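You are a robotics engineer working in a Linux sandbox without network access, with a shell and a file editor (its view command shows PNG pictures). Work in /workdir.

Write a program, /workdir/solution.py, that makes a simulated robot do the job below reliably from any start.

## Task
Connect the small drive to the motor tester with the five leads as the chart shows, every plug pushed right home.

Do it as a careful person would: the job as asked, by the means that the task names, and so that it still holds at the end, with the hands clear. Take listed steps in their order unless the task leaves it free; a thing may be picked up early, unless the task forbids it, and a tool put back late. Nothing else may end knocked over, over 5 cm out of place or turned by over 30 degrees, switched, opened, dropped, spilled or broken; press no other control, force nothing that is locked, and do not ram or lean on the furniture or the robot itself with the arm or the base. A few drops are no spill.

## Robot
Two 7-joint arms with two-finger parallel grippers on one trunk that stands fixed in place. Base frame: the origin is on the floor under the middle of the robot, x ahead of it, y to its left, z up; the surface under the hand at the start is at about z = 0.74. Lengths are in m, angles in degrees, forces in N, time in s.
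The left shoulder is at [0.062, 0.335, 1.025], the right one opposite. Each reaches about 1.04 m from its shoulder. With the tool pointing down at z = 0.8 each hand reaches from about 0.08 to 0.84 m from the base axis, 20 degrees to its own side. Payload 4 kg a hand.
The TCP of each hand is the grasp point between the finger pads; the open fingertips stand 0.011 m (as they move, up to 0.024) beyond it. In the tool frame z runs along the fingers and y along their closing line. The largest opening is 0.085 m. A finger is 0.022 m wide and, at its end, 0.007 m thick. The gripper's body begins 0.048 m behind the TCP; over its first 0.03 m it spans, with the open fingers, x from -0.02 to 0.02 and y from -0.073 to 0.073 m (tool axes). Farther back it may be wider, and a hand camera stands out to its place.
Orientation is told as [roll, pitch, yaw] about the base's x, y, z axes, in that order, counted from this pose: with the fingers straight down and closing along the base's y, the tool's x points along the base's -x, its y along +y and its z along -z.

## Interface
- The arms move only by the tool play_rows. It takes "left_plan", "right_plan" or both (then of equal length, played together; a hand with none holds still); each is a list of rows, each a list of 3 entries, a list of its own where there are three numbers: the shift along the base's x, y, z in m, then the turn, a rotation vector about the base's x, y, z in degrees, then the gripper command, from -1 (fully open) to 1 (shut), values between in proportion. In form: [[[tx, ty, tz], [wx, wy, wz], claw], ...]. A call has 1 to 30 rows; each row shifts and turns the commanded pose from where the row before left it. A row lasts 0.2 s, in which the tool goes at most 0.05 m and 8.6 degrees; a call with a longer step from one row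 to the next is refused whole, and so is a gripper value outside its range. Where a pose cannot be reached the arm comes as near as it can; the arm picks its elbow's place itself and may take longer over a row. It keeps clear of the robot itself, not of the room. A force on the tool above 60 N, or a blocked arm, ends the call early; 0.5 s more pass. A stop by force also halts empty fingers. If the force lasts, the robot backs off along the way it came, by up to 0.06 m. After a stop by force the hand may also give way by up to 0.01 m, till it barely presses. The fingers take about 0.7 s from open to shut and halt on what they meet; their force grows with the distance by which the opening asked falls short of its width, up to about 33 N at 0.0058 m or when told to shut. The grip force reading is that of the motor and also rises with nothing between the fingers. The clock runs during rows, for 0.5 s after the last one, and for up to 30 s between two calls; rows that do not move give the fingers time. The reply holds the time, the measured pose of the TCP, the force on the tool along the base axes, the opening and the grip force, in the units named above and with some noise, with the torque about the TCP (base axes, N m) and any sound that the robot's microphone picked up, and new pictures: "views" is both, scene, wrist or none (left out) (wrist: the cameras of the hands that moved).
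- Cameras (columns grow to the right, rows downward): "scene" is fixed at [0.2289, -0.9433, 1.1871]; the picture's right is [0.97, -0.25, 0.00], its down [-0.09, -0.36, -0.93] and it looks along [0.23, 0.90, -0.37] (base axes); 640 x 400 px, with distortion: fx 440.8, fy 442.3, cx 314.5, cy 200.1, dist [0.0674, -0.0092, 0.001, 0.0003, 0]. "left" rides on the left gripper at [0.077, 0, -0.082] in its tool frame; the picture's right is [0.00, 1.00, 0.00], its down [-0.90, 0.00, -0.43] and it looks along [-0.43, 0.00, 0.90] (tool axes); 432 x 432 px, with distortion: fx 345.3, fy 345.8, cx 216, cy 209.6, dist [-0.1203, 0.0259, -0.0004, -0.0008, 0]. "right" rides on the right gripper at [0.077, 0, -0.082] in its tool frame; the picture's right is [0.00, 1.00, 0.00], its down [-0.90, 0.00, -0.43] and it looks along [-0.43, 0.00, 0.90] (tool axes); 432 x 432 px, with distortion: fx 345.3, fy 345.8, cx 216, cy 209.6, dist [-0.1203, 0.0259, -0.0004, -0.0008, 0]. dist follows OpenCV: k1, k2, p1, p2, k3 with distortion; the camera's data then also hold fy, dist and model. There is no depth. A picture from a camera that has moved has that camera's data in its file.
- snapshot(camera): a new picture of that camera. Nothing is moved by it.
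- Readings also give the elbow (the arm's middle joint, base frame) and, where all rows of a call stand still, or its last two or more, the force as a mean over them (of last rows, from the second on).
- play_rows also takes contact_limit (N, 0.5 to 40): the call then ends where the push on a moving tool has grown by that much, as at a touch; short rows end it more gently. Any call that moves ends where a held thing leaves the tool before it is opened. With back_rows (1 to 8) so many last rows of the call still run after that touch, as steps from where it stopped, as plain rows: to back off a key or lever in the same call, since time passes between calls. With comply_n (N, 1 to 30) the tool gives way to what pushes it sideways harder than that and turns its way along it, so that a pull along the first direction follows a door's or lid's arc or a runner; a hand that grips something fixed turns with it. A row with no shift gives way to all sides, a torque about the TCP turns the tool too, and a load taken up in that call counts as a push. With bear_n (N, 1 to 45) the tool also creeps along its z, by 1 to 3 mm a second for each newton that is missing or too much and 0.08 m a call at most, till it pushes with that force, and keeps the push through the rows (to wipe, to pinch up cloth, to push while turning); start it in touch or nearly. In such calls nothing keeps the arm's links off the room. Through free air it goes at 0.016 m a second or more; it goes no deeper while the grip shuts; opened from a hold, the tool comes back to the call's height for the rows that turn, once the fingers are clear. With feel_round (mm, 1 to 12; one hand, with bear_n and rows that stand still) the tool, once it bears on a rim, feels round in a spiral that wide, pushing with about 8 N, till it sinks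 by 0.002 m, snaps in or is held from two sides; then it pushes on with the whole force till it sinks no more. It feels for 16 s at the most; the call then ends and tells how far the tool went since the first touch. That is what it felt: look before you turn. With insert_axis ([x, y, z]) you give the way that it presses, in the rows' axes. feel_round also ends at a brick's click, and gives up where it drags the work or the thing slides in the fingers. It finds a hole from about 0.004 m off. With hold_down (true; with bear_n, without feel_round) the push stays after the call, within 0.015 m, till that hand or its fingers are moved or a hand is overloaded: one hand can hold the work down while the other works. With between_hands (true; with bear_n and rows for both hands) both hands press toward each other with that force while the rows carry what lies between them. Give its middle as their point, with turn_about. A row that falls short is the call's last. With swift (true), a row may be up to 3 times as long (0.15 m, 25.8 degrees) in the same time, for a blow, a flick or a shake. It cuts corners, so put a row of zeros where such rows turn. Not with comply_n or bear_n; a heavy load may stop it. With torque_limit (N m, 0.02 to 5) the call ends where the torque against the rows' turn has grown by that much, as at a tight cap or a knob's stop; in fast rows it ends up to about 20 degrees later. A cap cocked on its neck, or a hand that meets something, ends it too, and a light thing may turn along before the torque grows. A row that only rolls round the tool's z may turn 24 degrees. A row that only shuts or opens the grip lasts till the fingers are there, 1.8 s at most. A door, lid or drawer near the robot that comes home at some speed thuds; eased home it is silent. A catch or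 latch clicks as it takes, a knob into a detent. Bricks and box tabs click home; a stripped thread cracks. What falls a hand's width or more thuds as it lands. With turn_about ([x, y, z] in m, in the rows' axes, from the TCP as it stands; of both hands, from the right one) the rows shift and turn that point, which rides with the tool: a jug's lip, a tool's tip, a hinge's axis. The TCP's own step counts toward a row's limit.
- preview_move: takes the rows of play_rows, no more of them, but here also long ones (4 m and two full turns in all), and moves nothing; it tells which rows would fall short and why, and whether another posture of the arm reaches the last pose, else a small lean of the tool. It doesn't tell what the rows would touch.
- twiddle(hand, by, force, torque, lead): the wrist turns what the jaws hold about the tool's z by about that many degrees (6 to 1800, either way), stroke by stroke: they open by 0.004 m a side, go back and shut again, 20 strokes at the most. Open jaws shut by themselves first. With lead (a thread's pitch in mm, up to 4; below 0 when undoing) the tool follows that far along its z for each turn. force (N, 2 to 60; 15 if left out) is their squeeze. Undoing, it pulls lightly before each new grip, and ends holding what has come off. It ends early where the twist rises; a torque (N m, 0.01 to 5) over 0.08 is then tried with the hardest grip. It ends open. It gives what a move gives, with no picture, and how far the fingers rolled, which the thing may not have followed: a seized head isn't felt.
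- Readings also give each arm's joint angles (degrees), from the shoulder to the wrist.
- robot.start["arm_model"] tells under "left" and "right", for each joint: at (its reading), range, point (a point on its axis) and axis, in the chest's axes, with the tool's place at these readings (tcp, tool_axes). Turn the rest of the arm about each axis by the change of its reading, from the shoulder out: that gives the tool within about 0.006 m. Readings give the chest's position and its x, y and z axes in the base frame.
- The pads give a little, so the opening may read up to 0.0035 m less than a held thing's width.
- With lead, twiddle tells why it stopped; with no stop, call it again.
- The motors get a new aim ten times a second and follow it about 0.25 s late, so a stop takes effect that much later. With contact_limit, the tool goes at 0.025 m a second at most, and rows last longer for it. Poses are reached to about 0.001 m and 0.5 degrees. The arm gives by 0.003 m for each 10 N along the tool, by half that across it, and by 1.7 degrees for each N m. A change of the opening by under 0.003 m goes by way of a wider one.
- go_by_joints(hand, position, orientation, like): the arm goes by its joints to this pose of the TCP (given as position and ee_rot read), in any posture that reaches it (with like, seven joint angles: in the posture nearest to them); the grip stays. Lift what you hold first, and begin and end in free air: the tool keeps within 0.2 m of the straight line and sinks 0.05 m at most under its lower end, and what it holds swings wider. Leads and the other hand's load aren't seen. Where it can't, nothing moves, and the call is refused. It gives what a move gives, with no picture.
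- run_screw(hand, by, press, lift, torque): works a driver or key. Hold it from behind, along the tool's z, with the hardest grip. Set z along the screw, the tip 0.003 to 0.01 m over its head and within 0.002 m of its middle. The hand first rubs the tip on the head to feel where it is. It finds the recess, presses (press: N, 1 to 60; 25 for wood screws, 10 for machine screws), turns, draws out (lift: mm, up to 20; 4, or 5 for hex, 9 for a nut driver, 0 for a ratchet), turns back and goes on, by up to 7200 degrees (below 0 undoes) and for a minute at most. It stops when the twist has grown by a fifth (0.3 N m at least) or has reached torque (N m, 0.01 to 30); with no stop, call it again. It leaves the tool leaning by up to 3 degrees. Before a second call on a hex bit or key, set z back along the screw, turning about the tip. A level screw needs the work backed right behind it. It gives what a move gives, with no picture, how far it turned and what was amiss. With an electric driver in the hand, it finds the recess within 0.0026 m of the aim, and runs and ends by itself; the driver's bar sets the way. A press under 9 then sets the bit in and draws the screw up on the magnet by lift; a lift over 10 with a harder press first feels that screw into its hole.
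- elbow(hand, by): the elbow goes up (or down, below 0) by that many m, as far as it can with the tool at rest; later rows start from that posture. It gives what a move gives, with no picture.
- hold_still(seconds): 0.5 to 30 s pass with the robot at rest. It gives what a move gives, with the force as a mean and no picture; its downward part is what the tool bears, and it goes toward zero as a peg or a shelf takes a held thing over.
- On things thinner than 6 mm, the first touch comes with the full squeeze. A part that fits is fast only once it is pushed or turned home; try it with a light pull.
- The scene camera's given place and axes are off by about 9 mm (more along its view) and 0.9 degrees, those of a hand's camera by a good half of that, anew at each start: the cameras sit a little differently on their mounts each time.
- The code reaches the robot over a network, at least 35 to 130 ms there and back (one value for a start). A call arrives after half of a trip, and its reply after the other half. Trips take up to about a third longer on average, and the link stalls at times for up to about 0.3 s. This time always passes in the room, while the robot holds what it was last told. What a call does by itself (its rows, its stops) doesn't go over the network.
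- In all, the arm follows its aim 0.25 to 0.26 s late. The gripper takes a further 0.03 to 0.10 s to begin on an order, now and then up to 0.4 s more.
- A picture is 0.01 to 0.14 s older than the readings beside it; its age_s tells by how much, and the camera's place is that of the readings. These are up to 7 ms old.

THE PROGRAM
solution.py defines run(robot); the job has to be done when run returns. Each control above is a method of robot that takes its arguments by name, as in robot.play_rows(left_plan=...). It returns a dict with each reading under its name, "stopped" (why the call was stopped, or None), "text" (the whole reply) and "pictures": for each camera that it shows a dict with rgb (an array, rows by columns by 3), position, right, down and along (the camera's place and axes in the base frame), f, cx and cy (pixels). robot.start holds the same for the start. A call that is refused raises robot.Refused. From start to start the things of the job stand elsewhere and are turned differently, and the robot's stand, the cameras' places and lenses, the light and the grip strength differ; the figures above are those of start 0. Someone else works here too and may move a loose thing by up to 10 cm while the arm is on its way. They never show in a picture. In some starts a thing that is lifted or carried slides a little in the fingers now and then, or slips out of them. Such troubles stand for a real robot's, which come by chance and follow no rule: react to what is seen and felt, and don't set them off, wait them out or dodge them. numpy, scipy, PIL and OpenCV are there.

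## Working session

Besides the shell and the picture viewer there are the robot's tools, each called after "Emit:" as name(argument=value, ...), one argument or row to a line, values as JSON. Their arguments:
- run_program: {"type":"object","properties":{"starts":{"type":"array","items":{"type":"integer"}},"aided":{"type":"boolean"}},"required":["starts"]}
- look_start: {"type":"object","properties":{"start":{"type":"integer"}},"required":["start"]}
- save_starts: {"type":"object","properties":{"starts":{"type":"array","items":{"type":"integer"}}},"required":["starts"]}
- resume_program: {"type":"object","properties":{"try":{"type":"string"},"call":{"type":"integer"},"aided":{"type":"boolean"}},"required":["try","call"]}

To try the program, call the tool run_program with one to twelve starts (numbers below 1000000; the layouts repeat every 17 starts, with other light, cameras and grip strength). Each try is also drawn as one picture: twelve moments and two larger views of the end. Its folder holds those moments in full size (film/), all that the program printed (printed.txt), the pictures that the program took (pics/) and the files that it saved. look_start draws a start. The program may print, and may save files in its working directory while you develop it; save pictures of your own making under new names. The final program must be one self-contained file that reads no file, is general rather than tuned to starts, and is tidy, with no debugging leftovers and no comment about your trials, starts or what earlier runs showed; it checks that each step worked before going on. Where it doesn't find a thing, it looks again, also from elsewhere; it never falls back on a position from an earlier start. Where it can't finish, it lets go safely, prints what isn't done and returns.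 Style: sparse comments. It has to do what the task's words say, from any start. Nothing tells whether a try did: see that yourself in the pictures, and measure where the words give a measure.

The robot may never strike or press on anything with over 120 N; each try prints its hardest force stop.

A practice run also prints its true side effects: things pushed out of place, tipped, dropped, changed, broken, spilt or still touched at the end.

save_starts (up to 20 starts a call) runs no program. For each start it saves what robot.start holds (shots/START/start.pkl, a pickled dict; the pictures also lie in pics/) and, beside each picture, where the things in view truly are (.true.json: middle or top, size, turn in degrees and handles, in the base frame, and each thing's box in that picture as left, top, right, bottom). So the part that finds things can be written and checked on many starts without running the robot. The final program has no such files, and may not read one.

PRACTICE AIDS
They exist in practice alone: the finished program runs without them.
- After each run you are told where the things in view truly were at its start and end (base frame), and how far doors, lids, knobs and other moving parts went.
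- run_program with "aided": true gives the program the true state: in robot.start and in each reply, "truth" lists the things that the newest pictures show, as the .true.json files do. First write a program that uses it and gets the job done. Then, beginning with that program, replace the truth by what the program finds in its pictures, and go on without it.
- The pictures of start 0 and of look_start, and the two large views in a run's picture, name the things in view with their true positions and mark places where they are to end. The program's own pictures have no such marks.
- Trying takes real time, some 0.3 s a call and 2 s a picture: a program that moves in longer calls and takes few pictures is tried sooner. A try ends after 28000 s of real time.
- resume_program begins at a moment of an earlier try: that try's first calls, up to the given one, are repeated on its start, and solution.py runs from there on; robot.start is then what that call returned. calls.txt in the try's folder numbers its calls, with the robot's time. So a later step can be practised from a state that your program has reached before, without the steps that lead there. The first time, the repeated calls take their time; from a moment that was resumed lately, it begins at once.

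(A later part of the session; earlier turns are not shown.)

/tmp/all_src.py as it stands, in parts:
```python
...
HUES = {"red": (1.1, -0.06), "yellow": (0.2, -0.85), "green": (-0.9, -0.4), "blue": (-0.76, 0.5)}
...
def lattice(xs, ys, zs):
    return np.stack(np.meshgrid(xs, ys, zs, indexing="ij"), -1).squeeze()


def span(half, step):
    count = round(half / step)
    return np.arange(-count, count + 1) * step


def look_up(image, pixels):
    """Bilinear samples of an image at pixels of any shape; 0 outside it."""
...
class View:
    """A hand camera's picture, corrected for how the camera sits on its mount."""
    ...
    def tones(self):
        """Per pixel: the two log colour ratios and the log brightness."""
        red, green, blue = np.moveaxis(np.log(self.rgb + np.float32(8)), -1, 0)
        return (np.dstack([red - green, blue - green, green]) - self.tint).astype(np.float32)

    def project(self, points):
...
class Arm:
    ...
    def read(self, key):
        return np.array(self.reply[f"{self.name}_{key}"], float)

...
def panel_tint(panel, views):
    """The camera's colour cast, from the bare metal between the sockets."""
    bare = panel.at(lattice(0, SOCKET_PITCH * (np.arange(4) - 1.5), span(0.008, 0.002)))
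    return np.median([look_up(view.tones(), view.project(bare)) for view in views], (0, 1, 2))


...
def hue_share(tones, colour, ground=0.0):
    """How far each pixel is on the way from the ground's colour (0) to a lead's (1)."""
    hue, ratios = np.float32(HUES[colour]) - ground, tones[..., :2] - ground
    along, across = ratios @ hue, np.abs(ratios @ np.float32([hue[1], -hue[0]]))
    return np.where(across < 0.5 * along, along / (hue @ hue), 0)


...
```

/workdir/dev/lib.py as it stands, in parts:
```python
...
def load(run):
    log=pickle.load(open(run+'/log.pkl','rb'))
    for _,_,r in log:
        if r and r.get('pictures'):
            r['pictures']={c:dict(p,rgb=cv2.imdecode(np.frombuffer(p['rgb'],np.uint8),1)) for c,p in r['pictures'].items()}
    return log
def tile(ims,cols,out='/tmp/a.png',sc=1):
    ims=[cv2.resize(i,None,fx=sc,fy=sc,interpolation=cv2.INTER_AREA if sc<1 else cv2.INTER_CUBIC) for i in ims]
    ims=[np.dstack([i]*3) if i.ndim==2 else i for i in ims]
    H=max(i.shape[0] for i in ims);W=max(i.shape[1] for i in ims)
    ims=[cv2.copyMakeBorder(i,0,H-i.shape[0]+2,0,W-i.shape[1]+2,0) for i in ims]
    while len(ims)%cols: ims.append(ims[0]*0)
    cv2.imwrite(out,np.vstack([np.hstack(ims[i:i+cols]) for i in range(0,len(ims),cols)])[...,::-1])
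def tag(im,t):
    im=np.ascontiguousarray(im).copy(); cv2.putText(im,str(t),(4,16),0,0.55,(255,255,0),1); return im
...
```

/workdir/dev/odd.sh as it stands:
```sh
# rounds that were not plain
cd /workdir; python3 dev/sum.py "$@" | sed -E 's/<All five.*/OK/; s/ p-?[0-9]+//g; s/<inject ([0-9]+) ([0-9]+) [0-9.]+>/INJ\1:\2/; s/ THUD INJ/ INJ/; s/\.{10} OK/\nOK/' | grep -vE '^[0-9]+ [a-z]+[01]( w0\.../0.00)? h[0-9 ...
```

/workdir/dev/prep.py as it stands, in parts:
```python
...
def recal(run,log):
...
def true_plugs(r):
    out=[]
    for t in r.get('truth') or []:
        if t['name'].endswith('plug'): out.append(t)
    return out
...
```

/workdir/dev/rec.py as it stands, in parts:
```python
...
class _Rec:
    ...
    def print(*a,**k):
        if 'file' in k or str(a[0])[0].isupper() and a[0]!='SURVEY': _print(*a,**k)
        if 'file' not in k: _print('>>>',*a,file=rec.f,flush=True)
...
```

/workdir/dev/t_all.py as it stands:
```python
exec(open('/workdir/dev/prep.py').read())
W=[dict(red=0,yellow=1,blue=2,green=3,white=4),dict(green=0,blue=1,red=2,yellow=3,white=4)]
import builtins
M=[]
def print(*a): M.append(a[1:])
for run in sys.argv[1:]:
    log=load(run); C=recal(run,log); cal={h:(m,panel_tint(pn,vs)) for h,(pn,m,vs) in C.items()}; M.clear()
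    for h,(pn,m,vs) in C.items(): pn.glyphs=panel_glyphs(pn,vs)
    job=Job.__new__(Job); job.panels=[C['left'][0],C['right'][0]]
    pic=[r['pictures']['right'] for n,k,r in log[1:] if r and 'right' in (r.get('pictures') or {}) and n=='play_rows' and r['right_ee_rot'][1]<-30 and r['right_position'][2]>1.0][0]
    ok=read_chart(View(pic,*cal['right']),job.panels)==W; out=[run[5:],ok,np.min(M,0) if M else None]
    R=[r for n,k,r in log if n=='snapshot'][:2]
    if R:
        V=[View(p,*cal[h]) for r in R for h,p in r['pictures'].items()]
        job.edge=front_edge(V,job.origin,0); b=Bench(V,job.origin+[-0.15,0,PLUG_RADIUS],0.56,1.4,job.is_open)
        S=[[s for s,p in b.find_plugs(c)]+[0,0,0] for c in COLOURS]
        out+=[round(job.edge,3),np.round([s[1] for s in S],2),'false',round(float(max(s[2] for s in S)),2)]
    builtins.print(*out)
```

Emit:
run_program(
  starts=[51,52,53,55,57,58,59,60,63,64,66,67],
  aided=true,
)

```text
start 51: the program ran to its end; ended at 492 s after 268 calls; force stops 0; side effects: none; picture: runs/013_start51/film.png
truly, at the start (base frame, m): blue lead middle [0.313, 0.021, 0.743]; blue plug middle [0.313, 0.303, 0.747], turned 0.0 degrees; blue plug middle [0.314, -0.261, 0.747], turned -180.0 degrees; white lead middle [0.408, -0.173, 0.743]; white plug middle [0.368, 0.104, 0.747], turned 9.0 degrees; white plug middle [0.456, -0.448, 0.747], turned -169.0 degrees; red lead middle [0.46, -0.193, 0.743]; red plug middle [0.42, 0.087, 0.747], turned 6.0 degrees; red plug middle [0.501, -0.472, 0.747], turned -173.0 degrees; green lead middle [0.427, -0.073, 0.743]; green plug middle [0.394, 0.206, 0.747], turned 4.0 degrees; green plug middle [0.495, -0.346, 0.748], turned -159.0 degrees; yellow lead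 middle [0.482, 0.014, 0.744]; yellow plug middle [0.511, 0.294, 0.747], turned -5.0 degrees; yellow plug middle [0.416, -0.258, 0.752], turned 156.0 degrees; wiring chart middle [0.843, -0.1, 0.963], turned -90.0 degrees
truly, at the end (base frame, m): blue lead middle [0.41, -0.08, 0.768]; blue plug middle [0.546, 0.05, 0.796], turned -90.0 degrees; blue plug middle [0.546, -0.205, 0.796], turned -90.0 degrees; white lead middle [0.415, -0.186, 0.769]; white plug middle [0.543, -0.04, 0.796], turned -90.0 degrees; white plug middle [0.543, -0.34, 0.795], turned -90.0 degrees; red lead middle [0.443, -0.066, 0.768]; red plug middle [0.546, 0.14, 0.796], turned 91.0 degrees; red plug middle [0.546, -0.25, 0.796], turned -90.0 degrees; green lead middle [0.434, -0.112, 0.767]; green plug middle [0.546, 0.005, 0.796], turned -90.0 degrees; green plug middle [0.546, -0.16, 0.796], turned -90.0 degrees; yellow lead middle [0.443, -0.094, 0.768]; yellow plug middle [0.546, 0.095, 0.796], turned -90.0 degrees; yellow plug middle [0.546, -0.295, 0.796], turned -90.0 degrees
All five leads are connected as the chart shows, and every plug is home.

start 52: the program ran to its end; ended at 622 s after 315 calls; force stops 0; side effects: none; picture: runs/013_start52/film.png
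truly, at the start (base frame, m): blue lead middle [0.323, -0.088, 0.743]; blue plug middle [0.31, 0.193, 0.747], turned 1.0 degrees; blue plug middle [0.339, -0.37, 0.747], turned -177.0 degrees; white lead middle [0.291, 0.027, 0.743]; white plug middle [0.303, 0.307, 0.747], turned -3.0 degrees; white plug middle [0.279, -0.252, 0.747], turned 178.0 degrees; red lead middle [0.468, 0.104, 0.743]; red plug middle [0.424, 0.382, 0.747], turned 4.0 degrees; red plug middle [0.516, -0.174, 0.747], turned -171.0 degrees; green lead middle [0.444, 0.007, 0.744]; green plug middle [0.505, 0.277, 0.747], turned -28.0 degrees; green plug middle [0.435, -0.274, 0.747], turned 179.0 degrees; yellow lead middle [0.523, -0.068, 0.743]; yellow plug middle [0.517, 0.214, 0.747], turned 1.0 degrees; yellow plug middle [0.529, -0.35, 0.747], turned -179.0 degrees; wiring chart middle [0.843, 0.0, 0.963], turned -90.0 degrees
truly, at the end (base frame, m): blue lead middle [0.407, 0.02, 0.767]; blue plug middle [0.546, 0.15, 0.796], turned -90.0 degrees; blue plug middle [0.546, -0.105, 0.796], turned -90.0 degrees; white lead middle [0.415, -0.087, 0.769]; white plug middle [0.543, 0.06, 0.796], turned -90.0 degrees; white plug middle [0.544, -0.24, 0.796], turned -90.0 degrees; red lead middle [0.44, 0.045, 0.768]; red plug middle [0.546, 0.24, 0.796], turned -90.0 degrees; red plug middle [0.546, -0.15, 0.796], turned -90.0 degrees; green lead middle [0.407, 0.035, 0.765]; green plug middle [0.546, 0.105, 0.796], turned -90.0 degrees; green plug middle [0.546, -0.06, 0.796], turned -90.0 degrees; yellow lead middle [0.441, -0.003, 0.766]; yellow plug middle [0.546, 0.195, 0.796], turned -91.0 degrees; yellow plug middle [0.546, -0.195, 0.796], turned -90.0 degrees
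All five leads are connected as the chart shows, and every plug is home.

start 53: the program ran to its end; ended at 575 s after 270 calls; force stops 0; side effects: none; picture: runs/013_start53/film.png
truly, at the start (base frame, m): blue lead middle [0.35, -0.024, 0.743]; blue plug middle [0.365, 0.258, 0.747], turned -3.0 degrees; blue plug middle [0.335, -0.305, 0.747], turned 177.0 degrees; white lead middle [0.457, -0.234, 0.743]; white plug middle [0.439, 0.045, 0.747], turned 5.0 degrees; white plug middle [0.486, -0.512, 0.747], turned -174.0 degrees; red lead middle [0.408, -0.032, 0.743]; red plug middle [0.404, 0.248, 0.747], turned 7.0 degrees; red plug middle [0.434, -0.306, 0.747], turned -159.0 degrees; green lead middle [0.585, -0.009, 0.743]; green plug middle [0.605, 0.273, 0.747], turned -4.0 degrees; green plug middle [0.565, -0.29, 0.747], turned 176.0 degrees; yellow lead middle [0.509, -0.136, 0.744]; yellow plug middle [0.566, 0.14, 0.747], turned -12.0 degrees; yellow plug middle [0.449, -0.411, 0.748], turned 166.0 degrees
truly, at the end (base frame, m): blue lead middle [0.458, -0.073, 0.767]; blue plug middle [0.596, 0.05, 0.796], turned -90.0 degrees; blue plug middle [0.596, -0.205, 0.796], turned -90.0 degrees; white lead middle [0.467, -0.182, 0.765]; white plug middle [0.593, -0.04, 0.796], turned -90.0 degrees; white plug middle [0.593, -0.34, 0.796], turned -90.0 degrees; red lead middle [0.489, -0.056, 0.773]; red plug middle [0.596, 0.14, 0.796], turned -90.0 degrees; red plug middle [0.596, -0.25, 0.796], turned -90.0 degrees; green lead middle [0.465, -0.11, 0.764]; green plug middle [0.596, 0.005, 0.796], turned -90.0 degrees; green plug middle [0.596, -0.16, 0.796], turned -90.0 degrees; yellow lead middle [0.492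, -0.1, 0.765]; yellow plug middle [0.596, 0.095, 0.796], turned -90.0 degrees; yellow plug middle [0.596, -0.295, 0.796], turned -90.0 degrees
All five leads are connected as the chart shows, and every plug is home.

start 55: the program ran to its end; ended at 709 s after 357 calls; force stops 0; side effects: none; picture: runs/013_start55/film.png
truly, at the start (base frame, m): blue lead middle [0.24, 0.005, 0.743]; blue plug middle [0.234, 0.287, 0.747], turned 1.0 degrees; blue plug middle [0.245, -0.277, 0.747], turned -179.0 degrees; white lead middle [0.31, 0.163, 0.743]; white plug middle [0.3, 0.442, 0.747], turned 2.0 degrees; white plug middle [0.32, -0.117, 0.747], turned -178.0 degrees; red lead middle [0.44, -0.051, 0.743]; red plug middle [0.465, 0.229, 0.747], turned -5.0 degrees; red plug middle [0.419, -0.331, 0.747], turned 176.0 degrees; green lead middle [0.449, -0.043, 0.744]; green plug middle [0.403, 0.235, 0.747], turned 7.0 degrees; green plug middle [0.49, -0.321, 0.747], turned -175.0 degrees; yellow lead middle [0.38, 0.09, 0.743]; yellow plug middle [0.389, 0.371, 0.747], turned -2.0 degrees; yellow plug middle [0.371, -0.192, 0.747], turned 178.0 degrees; wiring chart middle [0.793, 0.05, 0.963], turned -90.0 degrees
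truly, at the end (base frame, m): blue lead middle [0.365, 0.045, 0.768]; blue plug middle [0.496, 0.2, 0.796], turned -90.0 degrees; blue plug middle [0.496, -0.055, 0.796], turned -90.0 degrees; white lead middle [0.363, -0.038, 0.774]; white plug middle [0.493, 0.11, 0.796], turned -90.0 degrees; white plug middle [0.493, -0.19, 0.797], turned -90.0 degrees; red lead middle [0.39, 0.09, 0.77]; red plug middle [0.496, 0.29, 0.796], turned -107.0 degrees; red plug middle [0.496, -0.1, 0.796], turned -90.0 degrees; green lead middle [0.362, 0.037, 0.769]; green plug middle [0.496, 0.155, 0.796], turned 166.0 degrees; green plug middle [0.496, -0.01, 0.796], turned -90.0 degrees; yellow lead middle [0.392, 0.049, 0.77]; yellow plug middle [0.496, 0.245, 0.796], turned -90.0 degrees; yellow plug middle [0.496, -0.145, 0.796], turned -90.0 degrees
All five leads are connected as the chart shows, and every plug is home.

start 57: the program ran to its end; ended at 595 s after 301 calls; force stops 0; side effects: none; picture: runs/013_start57/film.png
truly, at the start (base frame, m): blue lead middle [0.334, 0.004, 0.743]; blue plug middle [0.322, 0.286, 0.747], turned 2.0 degrees; blue plug middle [0.346, -0.278, 0.747], turned -178.0 degrees; white lead middle [0.542, -0.092, 0.744]; white plug middle [0.585, 0.181, 0.747], turned 3.0 degrees; white plug middle [0.469, -0.36, 0.747], turned 169.0 degrees; red lead middle [0.514, 0.133, 0.746]; red plug middle [0.508, 0.412, 0.747], turned -5.0 degrees; red plug middle [0.574, -0.142, 0.748], turned -170.0 degrees; green lead middle [0.517, 0.081, 0.743]; green plug middle [0.584, 0.352, 0.747], turned -8.0 degrees; green plug middle [0.483, -0.191, 0.747], turned -170.0 degrees; yellow lead middle [0.52, 0.071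, 0.747]; yellow plug middle [0.484, 0.35, 0.747], turned 5.0 degrees; yellow plug middle [0.554, -0.205, 0.748], turned 176.0 degrees
truly, at the end (base frame, m): blue lead middle [0.458, 0.073, 0.769]; blue plug middle [0.596, 0.2, 0.796], turned -90.0 degrees; blue plug middle [0.596, -0.055, 0.796], turned -90.0 degrees; white lead middle [0.482, -0.021, 0.764]; white plug middle [0.593, 0.11, 0.796], turned -90.0 degrees; white plug middle [0.594, -0.19, 0.796], turned -90.0 degrees; red lead middle [0.494, 0.093, 0.765]; red plug middle [0.596, 0.29, 0.796], turned -90.0 degrees; red plug middle [0.596, -0.1, 0.796], turned -90.0 degrees; green lead middle [0.451, 0.075, 0.765]; green plug middle [0.596, 0.155, 0.796], turned -90.0 degrees; green plug middle [0.596, -0.01, 0.796], turned -90.0 degrees; yellow lead middle [0.488, 0.045, 0.768]; yellow plug middle [0.596, 0.245, 0.796], turned -90.0 degrees; yellow plug middle [0.596, -0.145, 0.796], turned -90.0 degrees
All five leads are connected as the chart shows, and every plug is home.

start 58: the program ran to its end; ended at 572 s after 277 calls; force stops 0; side effects: none; picture: runs/013_start58/film.png
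truly, at the start (base frame, m): blue lead middle [0.402, -0.092, 0.743]; blue plug middle [0.404, 0.19, 0.747], turned 0.0 degrees; blue plug middle [0.399, -0.374, 0.747], turned 180.0 degrees; white lead middle [0.381, 0.002, 0.743]; white plug middle [0.375, 0.281, 0.747], turned 1.0 degrees; white plug middle [0.386, -0.278, 0.747], turned -179.0 degrees; red lead middle [0.584, 0.013, 0.743]; red plug middle [0.557, 0.294, 0.747], turned 6.0 degrees; red plug middle [0.611, -0.268, 0.747], turned -174.0 degrees; green lead middle [0.623, -0.16, 0.743]; green plug middle [0.622, 0.122, 0.747], turned 0.0 degrees; green plug middle [0.625, -0.442, 0.747], turned -180.0 degrees; yellow lead middle [0.64, -0.069, 0.743]; yellow plug middle [0.63, 0.213, 0.747], turned 2.0 degrees; yellow plug middle [0.65, -0.351, 0.747], turned -178.0 degrees
truly, at the end (base frame, m): blue lead middle [0.507, -0.076, 0.77]; blue plug middle [0.646, 0.05, 0.796], turned -90.0 degrees; blue plug middle [0.646, -0.205, 0.796], turned -90.0 degrees; white lead middle [0.514, -0.186, 0.773]; white plug middle [0.643, -0.04, 0.796], turned -90.0 degrees; white plug middle [0.643, -0.34, 0.795], turned -90.0 degrees; red lead middle [0.543, -0.055, 0.764]; red plug middle [0.646, 0.14, 0.796], turned -90.0 degrees; red plug middle [0.646, -0.25, 0.796], turned -90.0 degrees; green lead middle [0.502, -0.087, 0.765]; green plug middle [0.646, 0.005, 0.796], turned -90.0 degrees; green plug middle [0.646, -0.16, 0.796], turned -90.0 degrees; yellow lead middle [0.541, -0.098, 0.764]; yellow plug middle [0.646, 0.095, 0.796], turned -90.0 degrees; yellow plug middle [0.646, -0.295, 0.796], turned -90.0 degrees
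All five leads are connected as the chart shows, and every plug is home.

start 59: the program ran to its end; ended at 526 s after 263 calls; force stops 0; side effects: none; picture: runs/013_start59/film.png
truly, at the start (base frame, m): blue lead middle [0.403, 0.049, 0.743]; blue plug middle [0.403, 0.331, 0.747], turned 0.0 degrees; blue plug middle [0.403, -0.233, 0.747], turned -180.0 degrees; white lead middle [0.445, -0.076, 0.743]; white plug middle [0.443, 0.203, 0.747], turned 0.0 degrees; white plug middle [0.447, -0.356, 0.747], turned -180.0 degrees; red lead middle [0.498, 0.036, 0.743]; red plug middle [0.509, 0.318, 0.747], turned -2.0 degrees; red plug middle [0.488, -0.246, 0.747], turned 178.0 degrees; green lead middle [0.621, 0.053, 0.744]; green plug middle [0.629, 0.333, 0.747], turned -12.0 degrees; green plug middle [0.625, -0.228, 0.747], turned 177.0 degrees; yellow lead middle [0.632, 0.128, 0.745]; yellow plug middle [0.701, 0.399, 0.747], turned -24.0 degrees; yellow plug middle [0.58, -0.148, 0.748], turned 164.0 degrees
truly, at the end (base frame, m): blue lead middle [0.508, 0.028, 0.772]; blue plug middle [0.646, 0.15, 0.796], turned -90.0 degrees; blue plug middle [0.646, -0.105, 0.796], turned -90.0 degrees; white lead middle [0.517, -0.088, 0.765]; white plug middle [0.643, 0.06, 0.796], turned -90.0 degrees; white plug middle [0.644, -0.24, 0.796], turned -90.0 degrees; red lead middle [0.54, 0.043, 0.769]; red plug middle [0.646, 0.24, 0.796], turned -90.0 degrees; red plug middle [0.646, -0.15, 0.796], turned -90.0 degrees; green lead middle [0.536, 0.017, 0.768]; green plug middle [0.646, 0.105, 0.796], turned -90.0 degrees; green plug middle [0.646, -0.06, 0.796], turned 59.0 degrees; yellow lead middle [0.545, 0.009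, 0.767]; yellow plug middle [0.646, 0.195, 0.796], turned -90.0 degrees; yellow plug middle [0.646, -0.195, 0.796], turned 89.0 degrees
All five leads are connected as the chart shows, and every plug is home.

start 60: the program ran to its end; ended at 529 s after 257 calls; force stops 0; side effects: none; picture: runs/013_start60/film.png
truly, at the start (base frame, m): blue lead middle [0.351, -0.096, 0.743]; blue plug middle [0.353, 0.186, 0.747], turned 0.0 degrees; blue plug middle [0.35, -0.378, 0.747], turned 180.0 degrees; white lead middle [0.407, -0.143, 0.743]; white plug middle [0.402, 0.137, 0.747], turned 1.0 degrees; white plug middle [0.412, -0.422, 0.747], turned -179.0 degrees; red lead middle [0.452, -0.037, 0.743]; red plug middle [0.481, 0.244, 0.747], turned -6.0 degrees; red plug middle [0.424, -0.317, 0.747], turned 174.0 degrees; green lead middle [0.49, -0.185, 0.743]; green plug middle [0.49, 0.097, 0.747], turned 0.0 degrees; green plug middle [0.489, -0.467, 0.747], turned 180.0 degrees; yellow lead middle [0.593, -0.113, 0.743]; yellow plug middle [0.587, 0.169, 0.747], turned 1.0 degrees; yellow plug middle [0.598, -0.395, 0.747], turned -179.0 degrees; wiring chart middle [0.893, -0.15, 0.963], turned -90.0 degrees
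truly, at the end (base frame, m): blue lead middle [0.457, -0.121, 0.77]; blue plug middle [0.596, 0.0, 0.796], turned -90.0 degrees; blue plug middle [0.596, -0.255, 0.796], turned -89.0 degrees; white lead middle [0.464, -0.237, 0.772]; white plug middle [0.593, -0.09, 0.797], turned -90.0 degrees; white plug middle [0.594, -0.39, 0.796], turned -90.0 degrees; red lead middle [0.491, -0.105, 0.764]; red plug middle [0.596, 0.09, 0.796], turned -90.0 degrees; red plug middle [0.596, -0.3, 0.796], turned -90.0 degrees; green lead middle [0.454, -0.146, 0.766]; green plug middle [0.596, -0.045, 0.796], turned -90.0 degrees; green plug middle [0.596, -0.21, 0.796], turned -90.0 degrees; yellow lead middle [0.493, -0.152, 0.765]; yellow plug middle [0.596, 0.045, 0.796], turned -90.0 degrees; yellow plug middle [0.596, -0.345, 0.796], turned -90.0 degrees
All five leads are connected as the chart shows, and every plug is home.

start 63: the program ran to its end; ended at 514 s after 263 calls; force stops 0; side effects: none; picture: runs/013_start63/film.png
truly, at the start (base frame, m): blue lead middle [0.321, -0.05, 0.743]; blue plug middle [0.324, 0.232, 0.747], turned -1.0 degrees; blue plug middle [0.318, -0.332, 0.747], turned 179.0 degrees; white lead middle [0.344, -0.131, 0.743]; white plug middle [0.352, 0.148, 0.747], turned -2.0 degrees; white plug middle [0.336, -0.41, 0.747], turned 178.0 degrees; red lead middle [0.392, 0.051, 0.743]; red plug middle [0.392, 0.333, 0.747], turned 0.0 degrees; red plug middle [0.393, -0.231, 0.747], turned -180.0 degrees; green lead middle [0.487, -0.063, 0.743]; green plug middle [0.443, 0.214, 0.747], turned 10.0 degrees; green plug middle [0.546, -0.337, 0.747], turned -173.0 degrees; yellow lead middle [0.536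, 0.054, 0.744]; yellow plug middle [0.59, 0.331, 0.747], turned -12.0 degrees; yellow plug middle [0.462, -0.217, 0.748], turned 160.0 degrees
truly, at the end (base frame, m): blue lead middle [0.408, -0.033, 0.767]; blue plug middle [0.546, 0.1, 0.796], turned -90.0 degrees; blue plug middle [0.546, -0.155, 0.796], turned -90.0 degrees; white lead middle [0.416, -0.136, 0.768]; white plug middle [0.543, 0.01, 0.796], turned -90.0 degrees; white plug middle [0.543, -0.29, 0.796], turned -90.0 degrees; red lead middle [0.44, -0.005, 0.767]; red plug middle [0.546, 0.19, 0.796], turned -90.0 degrees; red plug middle [0.546, -0.2, 0.796], turned -90.0 degrees; green lead middle [0.411, -0.033, 0.77]; green plug middle [0.546, 0.055, 0.796], turned 90.0 degrees; green plug middle [0.546, -0.11, 0.796], turned -90.0 degrees; yellow lead middle [0.441, -0.048, 0.766]; yellow plug middle [0.546, 0.145, 0.796], turned -90.0 degrees; yellow plug middle [0.546, -0.245, 0.796], turned -90.0 degrees
All five leads are connected as the chart shows, and every plug is home.

start 64: the program ran to its end; ended at 489 s after 254 calls; force stops 0; side effects: none; picture: runs/013_start64/film.png
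truly, at the start (base frame, m): blue lead middle [0.375, 0.107, 0.743]; blue plug middle [0.383, 0.389, 0.747], turned -2.0 degrees; blue plug middle [0.368, -0.175, 0.747], turned 178.0 degrees; white lead middle [0.433, -0.098, 0.743]; white plug middle [0.454, 0.18, 0.747], turned -5.0 degrees; white plug middle [0.413, -0.376, 0.747], turned 175.0 degrees; red lead middle [0.487, 0.086, 0.744]; red plug middle [0.508, 0.367, 0.747], turned -7.0 degrees; red plug middle [0.46, -0.194, 0.747], turned 165.0 degrees; green lead middle [0.554, -0.083, 0.743]; green plug middle [0.594, 0.195, 0.747], turned -9.0 degrees; green plug middle [0.504, -0.36, 0.747], turned 172.0 degrees; yellow lead middle [0.504, 0.082, 0.745]; yellow plug middle [0.455, 0.36, 0.747], turned 9.0 degrees; yellow plug middle [0.56, -0.193, 0.748], turned -161.0 degrees
truly, at the end (base frame, m): blue lead middle [0.458, 0.029, 0.769]; blue plug middle [0.596, 0.15, 0.796], turned -90.0 degrees; blue plug middle [0.596, -0.105, 0.796], turned -89.0 degrees; white lead middle [0.467, -0.085, 0.765]; white plug middle [0.593, 0.06, 0.796], turned -90.0 degrees; white plug middle [0.594, -0.24, 0.796], turned -90.0 degrees; red lead middle [0.491, 0.047, 0.769]; red plug middle [0.596, 0.24, 0.796], turned -90.0 degrees; red plug middle [0.596, -0.15, 0.796], turned -90.0 degrees; green lead middle [0.468, -0.023, 0.77]; green plug middle [0.596, 0.105, 0.796], turned 112.0 degrees; green plug middle [0.596, -0.06, 0.796], turned -90.0 degrees; yellow lead middle [0.492, -0.002, 0.765]; yellow plug middle [0.596, 0.195, 0.796], turned -90.0 degrees; yellow plug middle [0.596, -0.195, 0.796], turned -90.0 degrees
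All five leads are connected as the chart shows, and every plug is home.

start 66: the program ran to its end; ended at 662 s after 323 calls; force stops 0; side effects: none; picture: runs/013_start66/film.png
truly, at the start (base frame, m): blue lead middle [0.474, -0.011, 0.744]; blue plug middle [0.426, 0.266, 0.747], turned 10.0 degrees; blue plug middle [0.519, -0.289, 0.748], turned -175.0 degrees; white lead middle [0.54, -0.066, 0.743]; white plug middle [0.596, 0.206, 0.747], turned -10.0 degrees; white plug middle [0.47, -0.335, 0.747], turned 168.0 degrees; red lead middle [0.505, -0.009, 0.745]; red plug middle [0.487, 0.271, 0.747], turned 4.0 degrees; red plug middle [0.562, -0.283, 0.747], turned -159.0 degrees; green lead middle [0.556, -0.112, 0.75]; green plug middle [0.566, 0.158, 0.748], turned 14.0 degrees; green plug middle [0.551, -0.377, 0.749], turned -151.0 degrees; yellow lead middle [0.637, -0.063, 0.743]; yellow plug middle [0.64, 0.219, 0.747], turned -1.0 degrees; yellow plug middle [0.633, -0.345, 0.747], turned 179.0 degrees
truly, at the end (base frame, m): blue lead middle [0.516, -0.105, 0.766]; blue plug middle [0.646, 0.05, 0.796], turned -90.0 degrees; blue plug middle [0.646, -0.205, 0.796], turned -90.0 degrees; white lead middle [0.525, -0.166, 0.766]; white plug middle [0.643, -0.04, 0.796], turned -90.0 degrees; white plug middle [0.643, -0.339, 0.797], turned -90.0 degrees; red lead middle [0.544, -0.047, 0.771]; red plug middle [0.646, 0.14, 0.796], turned -90.0 degrees; red plug middle [0.646, -0.249, 0.796], turned -24.0 degrees; green lead middle [0.506, -0.111, 0.768]; green plug middle [0.646, 0.005, 0.796], turned -90.0 degrees; green plug middle [0.646, -0.16, 0.796], turned -90.0 degrees; yellow lead middle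 [0.542, -0.1, 0.765]; yellow plug middle [0.646, 0.095, 0.796], turned -89.0 degrees; yellow plug middle [0.646, -0.295, 0.796], turned -90.0 degrees
All five leads are connected as the chart shows, and every plug is home.

start 67: the program ran to its end; ended at 490 s after 261 calls; force stops 0; side effects: none; picture: runs/013_start67/film.png
truly, at the start (base frame, m): blue lead middle [0.391, 0.088, 0.743]; blue plug middle [0.439, 0.366, 0.747], turned -10.0 degrees; blue plug middle [0.343, -0.19, 0.747], turned 170.0 degrees; white lead middle [0.484, 0.1, 0.743]; white plug middle [0.492, 0.372, 0.747], turned 15.0 degrees; white plug middle [0.468, -0.17, 0.747], turned -165.0 degrees; red lead middle [0.511, -0.105, 0.743]; red plug middle [0.592, 0.165, 0.747], turned -16.0 degrees; red plug middle [0.448, -0.379, 0.747], turned 173.0 degrees; green lead middle [0.472, -0.049, 0.746]; green plug middle [0.465, 0.232, 0.747], turned -7.0 degrees; green plug middle [0.501, -0.329, 0.747], turned -178.0 degrees; yellow lead middle [0.556, 0.079, 0.745]; yellow plug middle [0.593, 0.359, 0.747], turned -7.0 degrees; yellow plug middle [0.516, -0.2, 0.747], turned 172.0 degrees
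truly, at the end (base frame, m): blue lead middle [0.459, 0.027, 0.769]; blue plug middle [0.596, 0.15, 0.796], turned -90.0 degrees; blue plug middle [0.596, -0.105, 0.796], turned -90.0 degrees; white lead middle [0.467, -0.088, 0.764]; white plug middle [0.594, 0.06, 0.796], turned -90.0 degrees; white plug middle [0.593, -0.24, 0.795], turned -90.0 degrees; red lead middle [0.489, 0.036, 0.772]; red plug middle [0.596, 0.24, 0.796], turned 90.0 degrees; red plug middle [0.596, -0.15, 0.796], turned -90.0 degrees; green lead middle [0.479, -0.021, 0.771]; green plug middle [0.596, 0.105, 0.796], turned -110.0 degrees; green plug middle [0.596, -0.06, 0.796], turned -90.0 degrees; yellow lead middle [0.491, 0.0, 0.768]; yellow plug middle [0.596, 0.195, 0.796], turned -90.0 degrees; yellow plug middle [0.596, -0.195, 0.796], turned -15.0 degrees
All five leads are connected as the chart shows, and every plug is home.
```

```bash
cd /workdir && sh dev/odd.sh runs/013*; cat dev/sum.py
```

```text
== runs/013_start51 | 11 white1 h0.69/11.6 | OK | 
== runs/013_start52 | 1 miss yellow 0 yellow 1 | 3 miss yellow 0 yellow 1 | 5 miss yellow 0 yellow 1 | 6 red1 DRAG 2.3 | 7 miss yellow 0 yellow 1 | 8 yellow0 DRAG 3.2 | 9 miss yellow 0 | 11 miss yellow 0 yellow 1 | 13 miss yellow 0 | OK | 
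== runs/013_start53 | OK | 
== runs/013_start55 | 6 red0 DRAG 2.5 | OK | 
== runs/013_start57 | 1 yellow1 DRAG 3.5 | 7 red0 DRAG 5.0 | OK | 
== runs/013_start58 | 2 green0 DRAG 2.6 | OK | 
== runs/013_start59 | 4 yellow0 REACH h0.74/4.2 d7.2 * s-1.3 | OK | 
== runs/013_start60 | OK | 
== runs/013_start63 | 2 yellow0 DRAG 7.4 | 3 yellow0 DRAG 2.1 | 5 yellow1 w0.17/0.00 h0.76/18.7 d5.6 * s-0.9 | OK | 
== runs/013_start64 | 1 yellow1 DRAG 2.4 | 2 green0 DRAG 2.0 | OK | 
== runs/013_start66 | 1 miss blue 1 | 2 miss blue 1 | 3 miss  BAD blue 1  0.5112 -0.2062  0.7471 white0 DRAG 2.9 | 5 yellow0 DRAG 2.7 | 7 green0 DRAG 2.3 | 10 blue1 h0.76/1.5 d1.3 d13.5 s2.7 * s-1.6 | 14 yellow0 w0.22/0.15 | 15 yellow0 DRAG 6.4 | 16 yellow0 w0.20/0.16 | 17 yellow0 DRAG 3.4 | 18 yellow0 w0.13/0.02 <pick failed -0.0007 -0.0036 0.0212 0.7752> | 19 yellow0 w0.03/0.00 h0.88/3.5 d1.8 d15.3 * s-1.3 LOST | 21 white1 h0.66/2.9 d2.2 d9.6 * s-0.3.... cw0.6.... cw0.8 OK | 
== runs/013_start67 | 1 red0 DRAG 2.1 | OK | 

import sys,re
# one line per round
for run in sys.argv[1:]:
    print('==',run); out=''
    for l in open(run+'/moves.txt'):
        if l.startswith('>>> '):
            w=l[4:].split(); t=l[4:].strip()
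            if w[0]=='SURVEY':
                print(out); out=w[1]+(' '+re.sub(r"[\[\]'(),]|array",'',t[t.index('missing'):]).replace('missing','miss') if 'missing []' not in t or 'BAD' in t else '')
            elif w[0]=='next': out+=' '+re.sub(r"[(',)]",'',w[1]+w[2])
            elif w[0]=='drag': out+=' DRAG %.1f'%float(t.split('cost ')[1].split()[0])
            elif w[0]=='way_in': out+=' w%.2f/%.2f'%(float(w[1]),float(w[2])) if float(w[1])+float(w[2])>0.01 else ''
            elif w[0] in('depth','short'): out+=' %s%.1f'%(w[0][0],float(w[1])*1000)
            elif w[0]=='hold': out+=' h%.2f'%float(w[1])
            elif w[0]=='slid': out+='/'+w[2]
            elif w[0]=='check':
                g=float(w[-1]); out+=' c'+w[1][2]+'%.1f'%(g*1000) if g>0.0006 else '.'
            elif w[0]=='press': out+=' p%.0f'%-float(w[1])
            elif w[0] in('order','inspect','chart'): pass
            else: out+=' <'+re.sub(r'(\d\.\d{4})\d+',r'\1',t)[:70]+'>'
        else:
            for m in re.findall(r'heard: ([a-z, ]+)',l): out+=' '+m.upper().replace('SNAP','*')
            if 'out of reach' in l: out+=' REACH'
            if 'blocked' in l: out+=' BLOCKED'
            if 'left the' in l or 'slipped' in l: out+=' LOST'
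    print(out)
```

View /workdir/runs/013_start66/film.png

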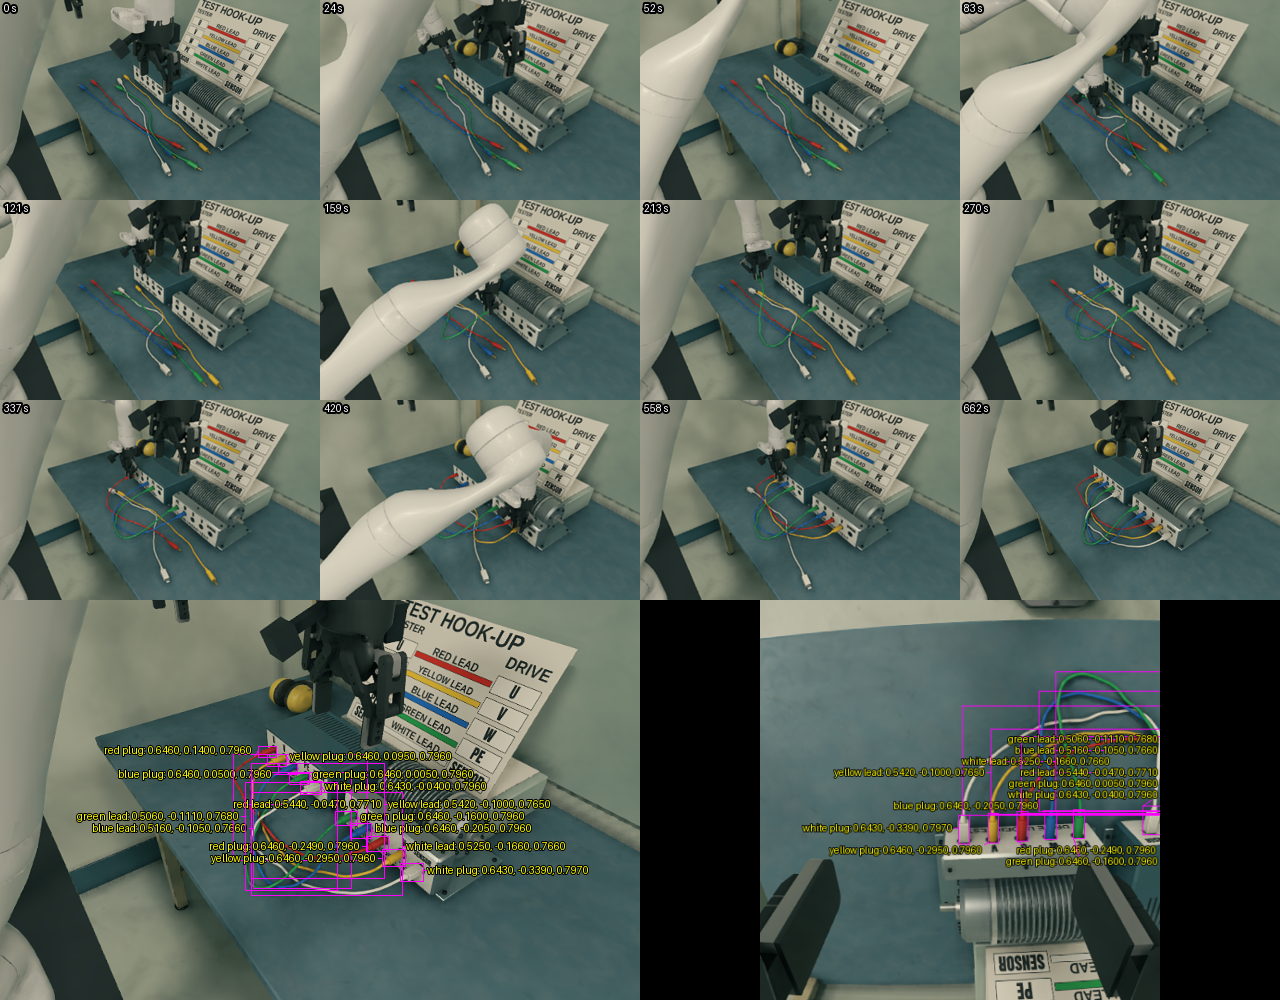

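```bash
cd /workdir && python3 dev/t_all.py runs/013* ; cat dev/lib.py | head -40
```

```text
013_start51 True [0.92 0.34] 0.314 [1.49 1.48 1.49 1.49 1.49] false 0.0
013_start52 True [0.93 0.35] 0.314 [1.49 0.98 1.46 1.31 1.5 ] false 0.52
013_start53 True [0.93 0.31] 0.316 [1.5  1.31 1.49 1.4  1.5 ] false 0.0
013_start55 True [0.92 0.35] 0.314 [1.49 1.41 1.47 1.34 1.5 ] false 0.0
013_start57 True [0.9  0.35] 0.314 [1.35 1.37 1.49 1.35 1.46] false 0.92
013_start58 True [0.94 0.33] 0.316 [1.5  1.49 1.5  1.43 1.5 ] false 0.92
013_start59 True [0.93 0.38] 0.316 [1.49 1.47 1.5  1.43 1.48] false 0.0
013_start60 True [0.94 0.39] 0.314 [1.5  1.47 1.5  1.43 1.5 ] false 0.0
013_start63 True [0.9 0.4] 0.314 [1.49 1.4  1.45 1.32 1.49] false 0.0
013_start64 True [0.94 0.35] 0.314 [1.5  1.5  1.48 1.49 1.48] false 0.0
013_start66 True [0.94 0.36] 0.314 [1.5  1.48 1.43 0.93 1.1 ] false 1.03
013_start67 True [0.93 0.31] 0.314 [1.48 1.41 1.46 1.41 1.46] false 0.0
import pickle, cv2, numpy as np, glob, sys
np.set_printoptions(precision=4,suppress=True,linewidth=170)
def load(run):
    log=pickle.load(open(run+'/log.pkl','rb'))
    for _,_,r in log:
        if r and r.get('pictures'):
            r['pictures']={c:dict(p,rgb=cv2.imdecode(np.frombuffer(p['rgb'],np.uint8),1)) for c,p in r['pictures'].items()}
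    return log
def tile(ims,cols,out='/tmp/a.png',sc=1):
    ims=[cv2.resize(i,None,fx=sc,fy=sc,interpolation=cv2.INTER_AREA if sc<1 else cv2.INTER_CUBIC) for i in ims]
    ims=[np.dstack([i]*3) if i.ndim==2 else i for i in ims]
    H=max(i.shape[0] for i in ims);W=max(i.shape[1] for i in ims)
    ims=[cv2.copyMakeBorder(i,0,H-i.shape[0]+2,0,W-i.shape[1]+2,0) for i in ims]
    while len(ims)%cols: ims.append(ims[0]*0)
    cv2.imwrite(out,np.vstack([np.hstack(ims[i:i+cols]) for i in range(0,len(ims),cols)])[...,::-1])
def tag(im,t):
    im=np.ascontiguousarray(im).copy(); cv2.putText(im,str(t),(4,16),0,0.55,(255,255,0),1); return im
if __name__=='__main__':
    log=load(sys.argv[1]); a,b=int(sys.argv[2]),int(sys.argv[3])
    ims=[tag(p['rgb'][::-1,::-1],f'{i} {c}') for i,(_,_,r) in enumerate(log) if a<=i<=b and r and r.get('pictures') for c,p in r['pictures'].items() if c!='scene']
    tile(ims,int(sys.argv[4]) if len(sys.argv)>4 else 4,sc=float(sys.argv[5]) if len(sys.argv)>5 else 1)
```

View /workdir/runs/013_start52/map01.png

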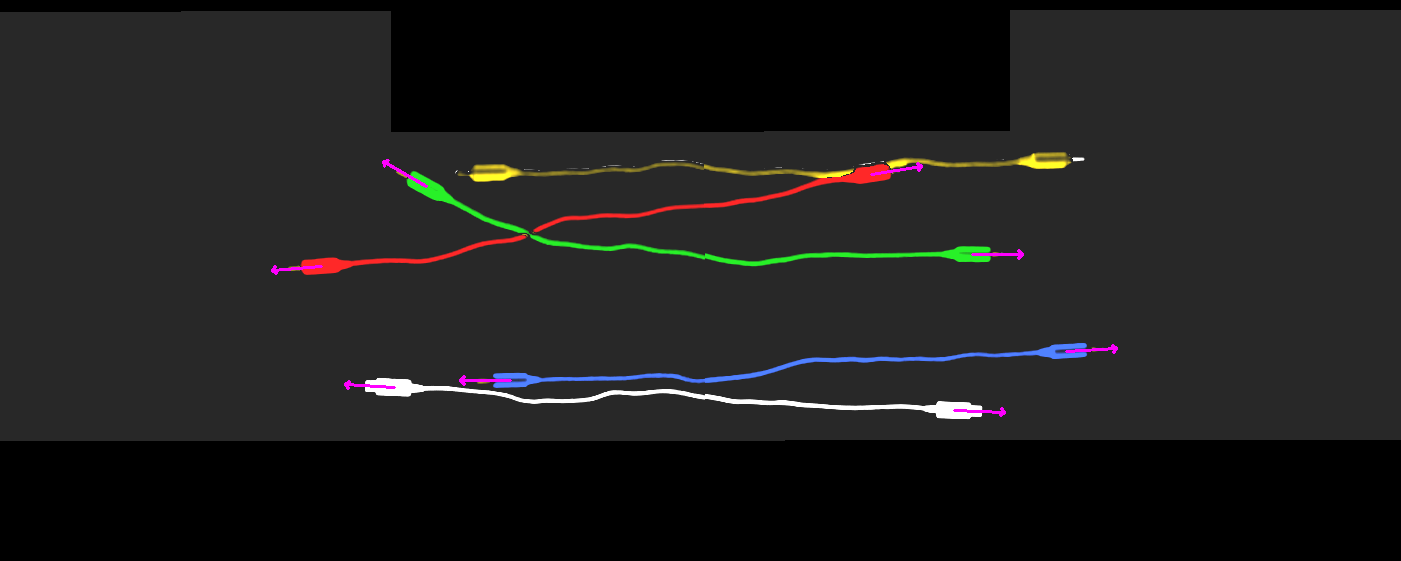

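```bash
cd /workdir && cat > dev/t_y.py <<'EOF'
exec(open('/workdir/dev/prep.py').read())
import pickle
S={}
for run in sys.argv[1:]:
    log=load(run); C=recal(run,log); cal={h:(m,panel_tint(pn,vs)) for h,(pn,m,vs) in C.items()}
    R=[r for n,k,r in log if n=='snapshot'][:2]
    if R: S[run]=([ (C[h][0].centre,C[h][0].yaw) for h in ('left','right')],[(p,*cal[h]) for r in R for h,p in r['pictures'].items()],[t for r in R for t in true_plugs(r)])
import os
old=pickle.load(open('dev/surv.pkl','rb')) if os.path.exists('dev/surv.pkl') else {}
pickle.dump({**old,**S},open('dev/surv.pkl','wb'))
EOF
python3 dev/t_y.py runs/009* runs/010* runs/012* runs/013*
cat > dev/t_y2.py <<'EOF'
exec(open('/workdir/dev/prep.py').read())
S=pickle.load(open('dev/surv.pkl','rb'))
for run,(P,V,T) in S.items():
    v=View(*V[0]); tn=v.tones(); out=[run[5:]]
    pts=np.array([P[0][0][0]-0.15,P[0][0][1],0.74])+lattice(span(0.12,0.005),span(0.2,0.005),0)
    g=np.median(look_up(tn,v.project(pts)),(0,1)); out+=['g',g.round(2),np.median(look_up(v.rgb,v.project(pts)),(0,1))]
    for c in HUES:
        t=[t for t in T if t['name'].startswith(c)]; t=max(t,key=lambda t:t['centre'][1])
        px=v.project(np.array(t['centre'])+lattice(span(0.004,0.001),span(0.006,0.002),0))
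        out+=[c[0],np.median(hue_share(look_up(tn,px),c,g[:2])).round(2)]
        if c=='yellow': out+=[np.median(look_up(tn,px),(0,1))[:2].round(2),np.median(look_up(v.rgb,px),(0,1))]
    print(*out)
tile([tag(p['rgb'][::-1,::-1],r[5:]) for r in ['runs/013_start52','runs/013_start53','runs/009_start1'] for p,_,_ in S[r][1]],3)
EOF
python3 dev/t_y2.py
```

```text
009_start1 g [-0.22  0.12 -0.33] [ 82. 100.  98.] r 0.92 y 0.82 [ 0.16 -0.66] [188. 157.  66.] g 1.05 b 0.82
009_start15 g [-0.2   0.12 -0.26] [ 91. 114. 118.] r 0.93 y 0.85 [ 0.17 -0.7 ] [195. 168.  72.] g 0.83 b 1.02
009_start4 g [-0.23  0.08 -0.47] [ 83. 101.  96.] r 0.89 y 1.02 [ 0.16 -0.9 ] [202. 165.  55.] g 0.97 b 0.91
009_start6 g [-0.15  0.11 -0.08] [122. 146. 148.] r 0.88 y 0.78 [ 0.14 -0.63] [232. 206.  97.] g 0.9 b 0.63
010_start10 g [-0.19  0.12 -0.19] [ 95. 117. 118.] r 0.97 y 0.89 [ 0.18 -0.73] [210. 178.  73.] g 1.02 b 0.94
010_start11 g [-0.09  0.08  0.12] [139. 164. 161.] r 1.01 y 0.88 [ 0.12 -0.76] [255. 242. 100.] g 0.8 b 0.82
010_start12 g [-0.15  0.09 -0.12] [117. 143. 149.] r 0.95 y 0.89 [ 0.16 -0.75] [220. 194.  82.] g 0.78 b 0.76
010_start13 g [-0.15  0.11 -0.12] [117. 128. 121.] r 0.92 y 0.89 [ 0.16 -0.75] [226. 180.  64.] g 0.95 b 0.93
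010_start14 g [-0.14  0.1  -0.26] [128. 149. 150.] r 0.93 y 0.72 [ 0.12 -0.58] [239. 214. 106.] g 0.64 b 0.72
010_start16 g [-0.19  0.1  -0.18] [119. 145. 147.] r 0.74 y 0.81 [ 0.13 -0.67] [230. 201.  90.] g 0.86 b 0.93
010_start2 g [-0.17  0.11 -0.15] [ 99. 117. 118.] r 0.95 y 0.83 [ 0.16 -0.68] [206. 175.  76.] g 1.03 b 0.94
010_start3 g [-0.16  0.1  -0.14] [ 97. 115. 111.] r 0.76 y 0.91 [ 0.16 -0.77] [193. 163.  61.] g 1.0 b 0.71
010_start5 g [-0.2   0.08 -0.46] [118. 144. 138.] r 0.72 y 0.75 [ 0.1  -0.61] [250. 222. 104.] g 0.93 b 0.87
010_start7 g [-0.18  0.12 -0.16] [ 92. 110. 109.] r 0.91 y 0.85 [ 0.18 -0.7 ] [190. 158.  63.] g 0.83 b 0.85
010_start8 g [-0.14  0.11 -0.09] [135. 150. 147.] r 0.86 y 0.94 [ 0.15 -0.81] [238. 197.  72.] g 0.92 b 0.86
010_start9 g [-0.19  0.09 -0.29] [ 93. 115. 115.] r 0.92 y 0.83 [ 0.15 -0.68] [193. 170.  74.] g 0.81 b 0.97
012_start34 g [-0.16  0.1  -0.28] [124. 143. 146.] r 0.7 y 0.79 [ 0.12 -0.66] [225. 194.  89.] g 0.92 b 0.89
012_start35 g [-0.2   0.11 -0.32] [109. 129. 129.] r 0.87 y 0.74 [ 0.13 -0.58] [227. 191.  92.] g 1.02 b 0.74
012_start36 g [-0.17  0.11 -0.22] [ 95. 113. 111.] r 0.91 y 0.82 [ 0.14 -0.67] [195. 170.  72.] g 0.99 b 0.98
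012_start38 g [-0.16  0.12 -0.12] [ 96. 117. 124.] r 0.82 y 0.87 [ 0.2 -0.7] [211. 177.  77.] g 0.84 b 0.74
012_start40 g [-0.2   0.11 -0.2 ] [109. 133. 136.] r 0.88 y 0.81 [ 0.14 -0.67] [221. 192.  86.] g 0.94 b 0.64
012_start43 g [-0.19  0.1  -0.27] [ 91. 120. 127.] r 0.94 y 0.87 [ 0.16 -0.72] [187. 174.  75.] g 0.81 b 0.95
012_start49 g [-0.15  0.1  -0.14] [119. 124. 113.] r 0.96 y 0.85 [ 0.17 -0.7 ] [236. 178.  69.] g 0.78 b 0.95
013_start51 g [-0.15  0.1  -0.16] [109. 124. 121.] r 0.82 y 0.9 [ 0.16 -0.75] [205. 170.  65.] g 0.91 b 1.0
013_start52 g [-0.11  0.09 -0.12] [128. 146. 145.] r 0.84 y 0.56 [ 0.07 -0.44] [216. 204. 118.] g 0.89 b 0.64
013_start53 g [-0.15  0.09 -0.01] [129. 149. 147.] r 0.9 y 0.64 [ 0.11 -0.5 ] [236. 208. 112.] g 0.93 b 0.91
013_start55 g [-0.15  0.09 -0.14] [124. 140. 140.] r 0.72 y 0.74 [ 0.11 -0.61] [226. 194.  93.] g 0.76 b 0.64
013_start57 g [-0.15  0.1  -0.08] [117. 134. 131.] r 0.91 y 0.81 [ 0.16 -0.66] [229. 191.  83.] g 0.92 b 0.65
013_start58 g [-0.18  0.11 -0.18] [113. 137. 140.] r 0.91 y 0.84 [ 0.16 -0.69] [236. 202.  89.] g 0.79 b 0.8
013_start59 g [-0.15  0.12 -0.11] [102. 123. 125.] r 0.89 y 0.97 [ 0.19 -0.82] [196. 165.  59.] g 0.99 b 0.85
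013_start60 g [-0.18  0.1  -0.3 ] [ 92. 105. 101.] r 0.98 y 0.91 [ 0.16 -0.76] [192. 155.  56.] g 0.89 b 0.99
013_start63 g [-0.14  0.08 -0.19] [118. 137. 134.] r 0.9 y 0.85 [ 0.13 -0.71] [216. 188.  80.] g 0.76 b 0.74
013_start64 g [-0.14  0.11 -0.2 ] [102. 113. 108.] r 0.96 y 0.94 [ 0.19 -0.79] [199. 159.  57.] g 0.85 b 1.04
013_start66 g [-0.27  0.1  -0.58] [71. 94. 96.] r 0.98 y 0.97 [ 0.17 -0.83] [190. 157.  58.] g 0.91 b 1.09
013_start67 g [-0.16  0.09 -0.08] [130. 154. 154.] r 0.74 y 0.75 [ 0.12 -0.61] [236. 208. 100.] g 0.82 b 0.84
```

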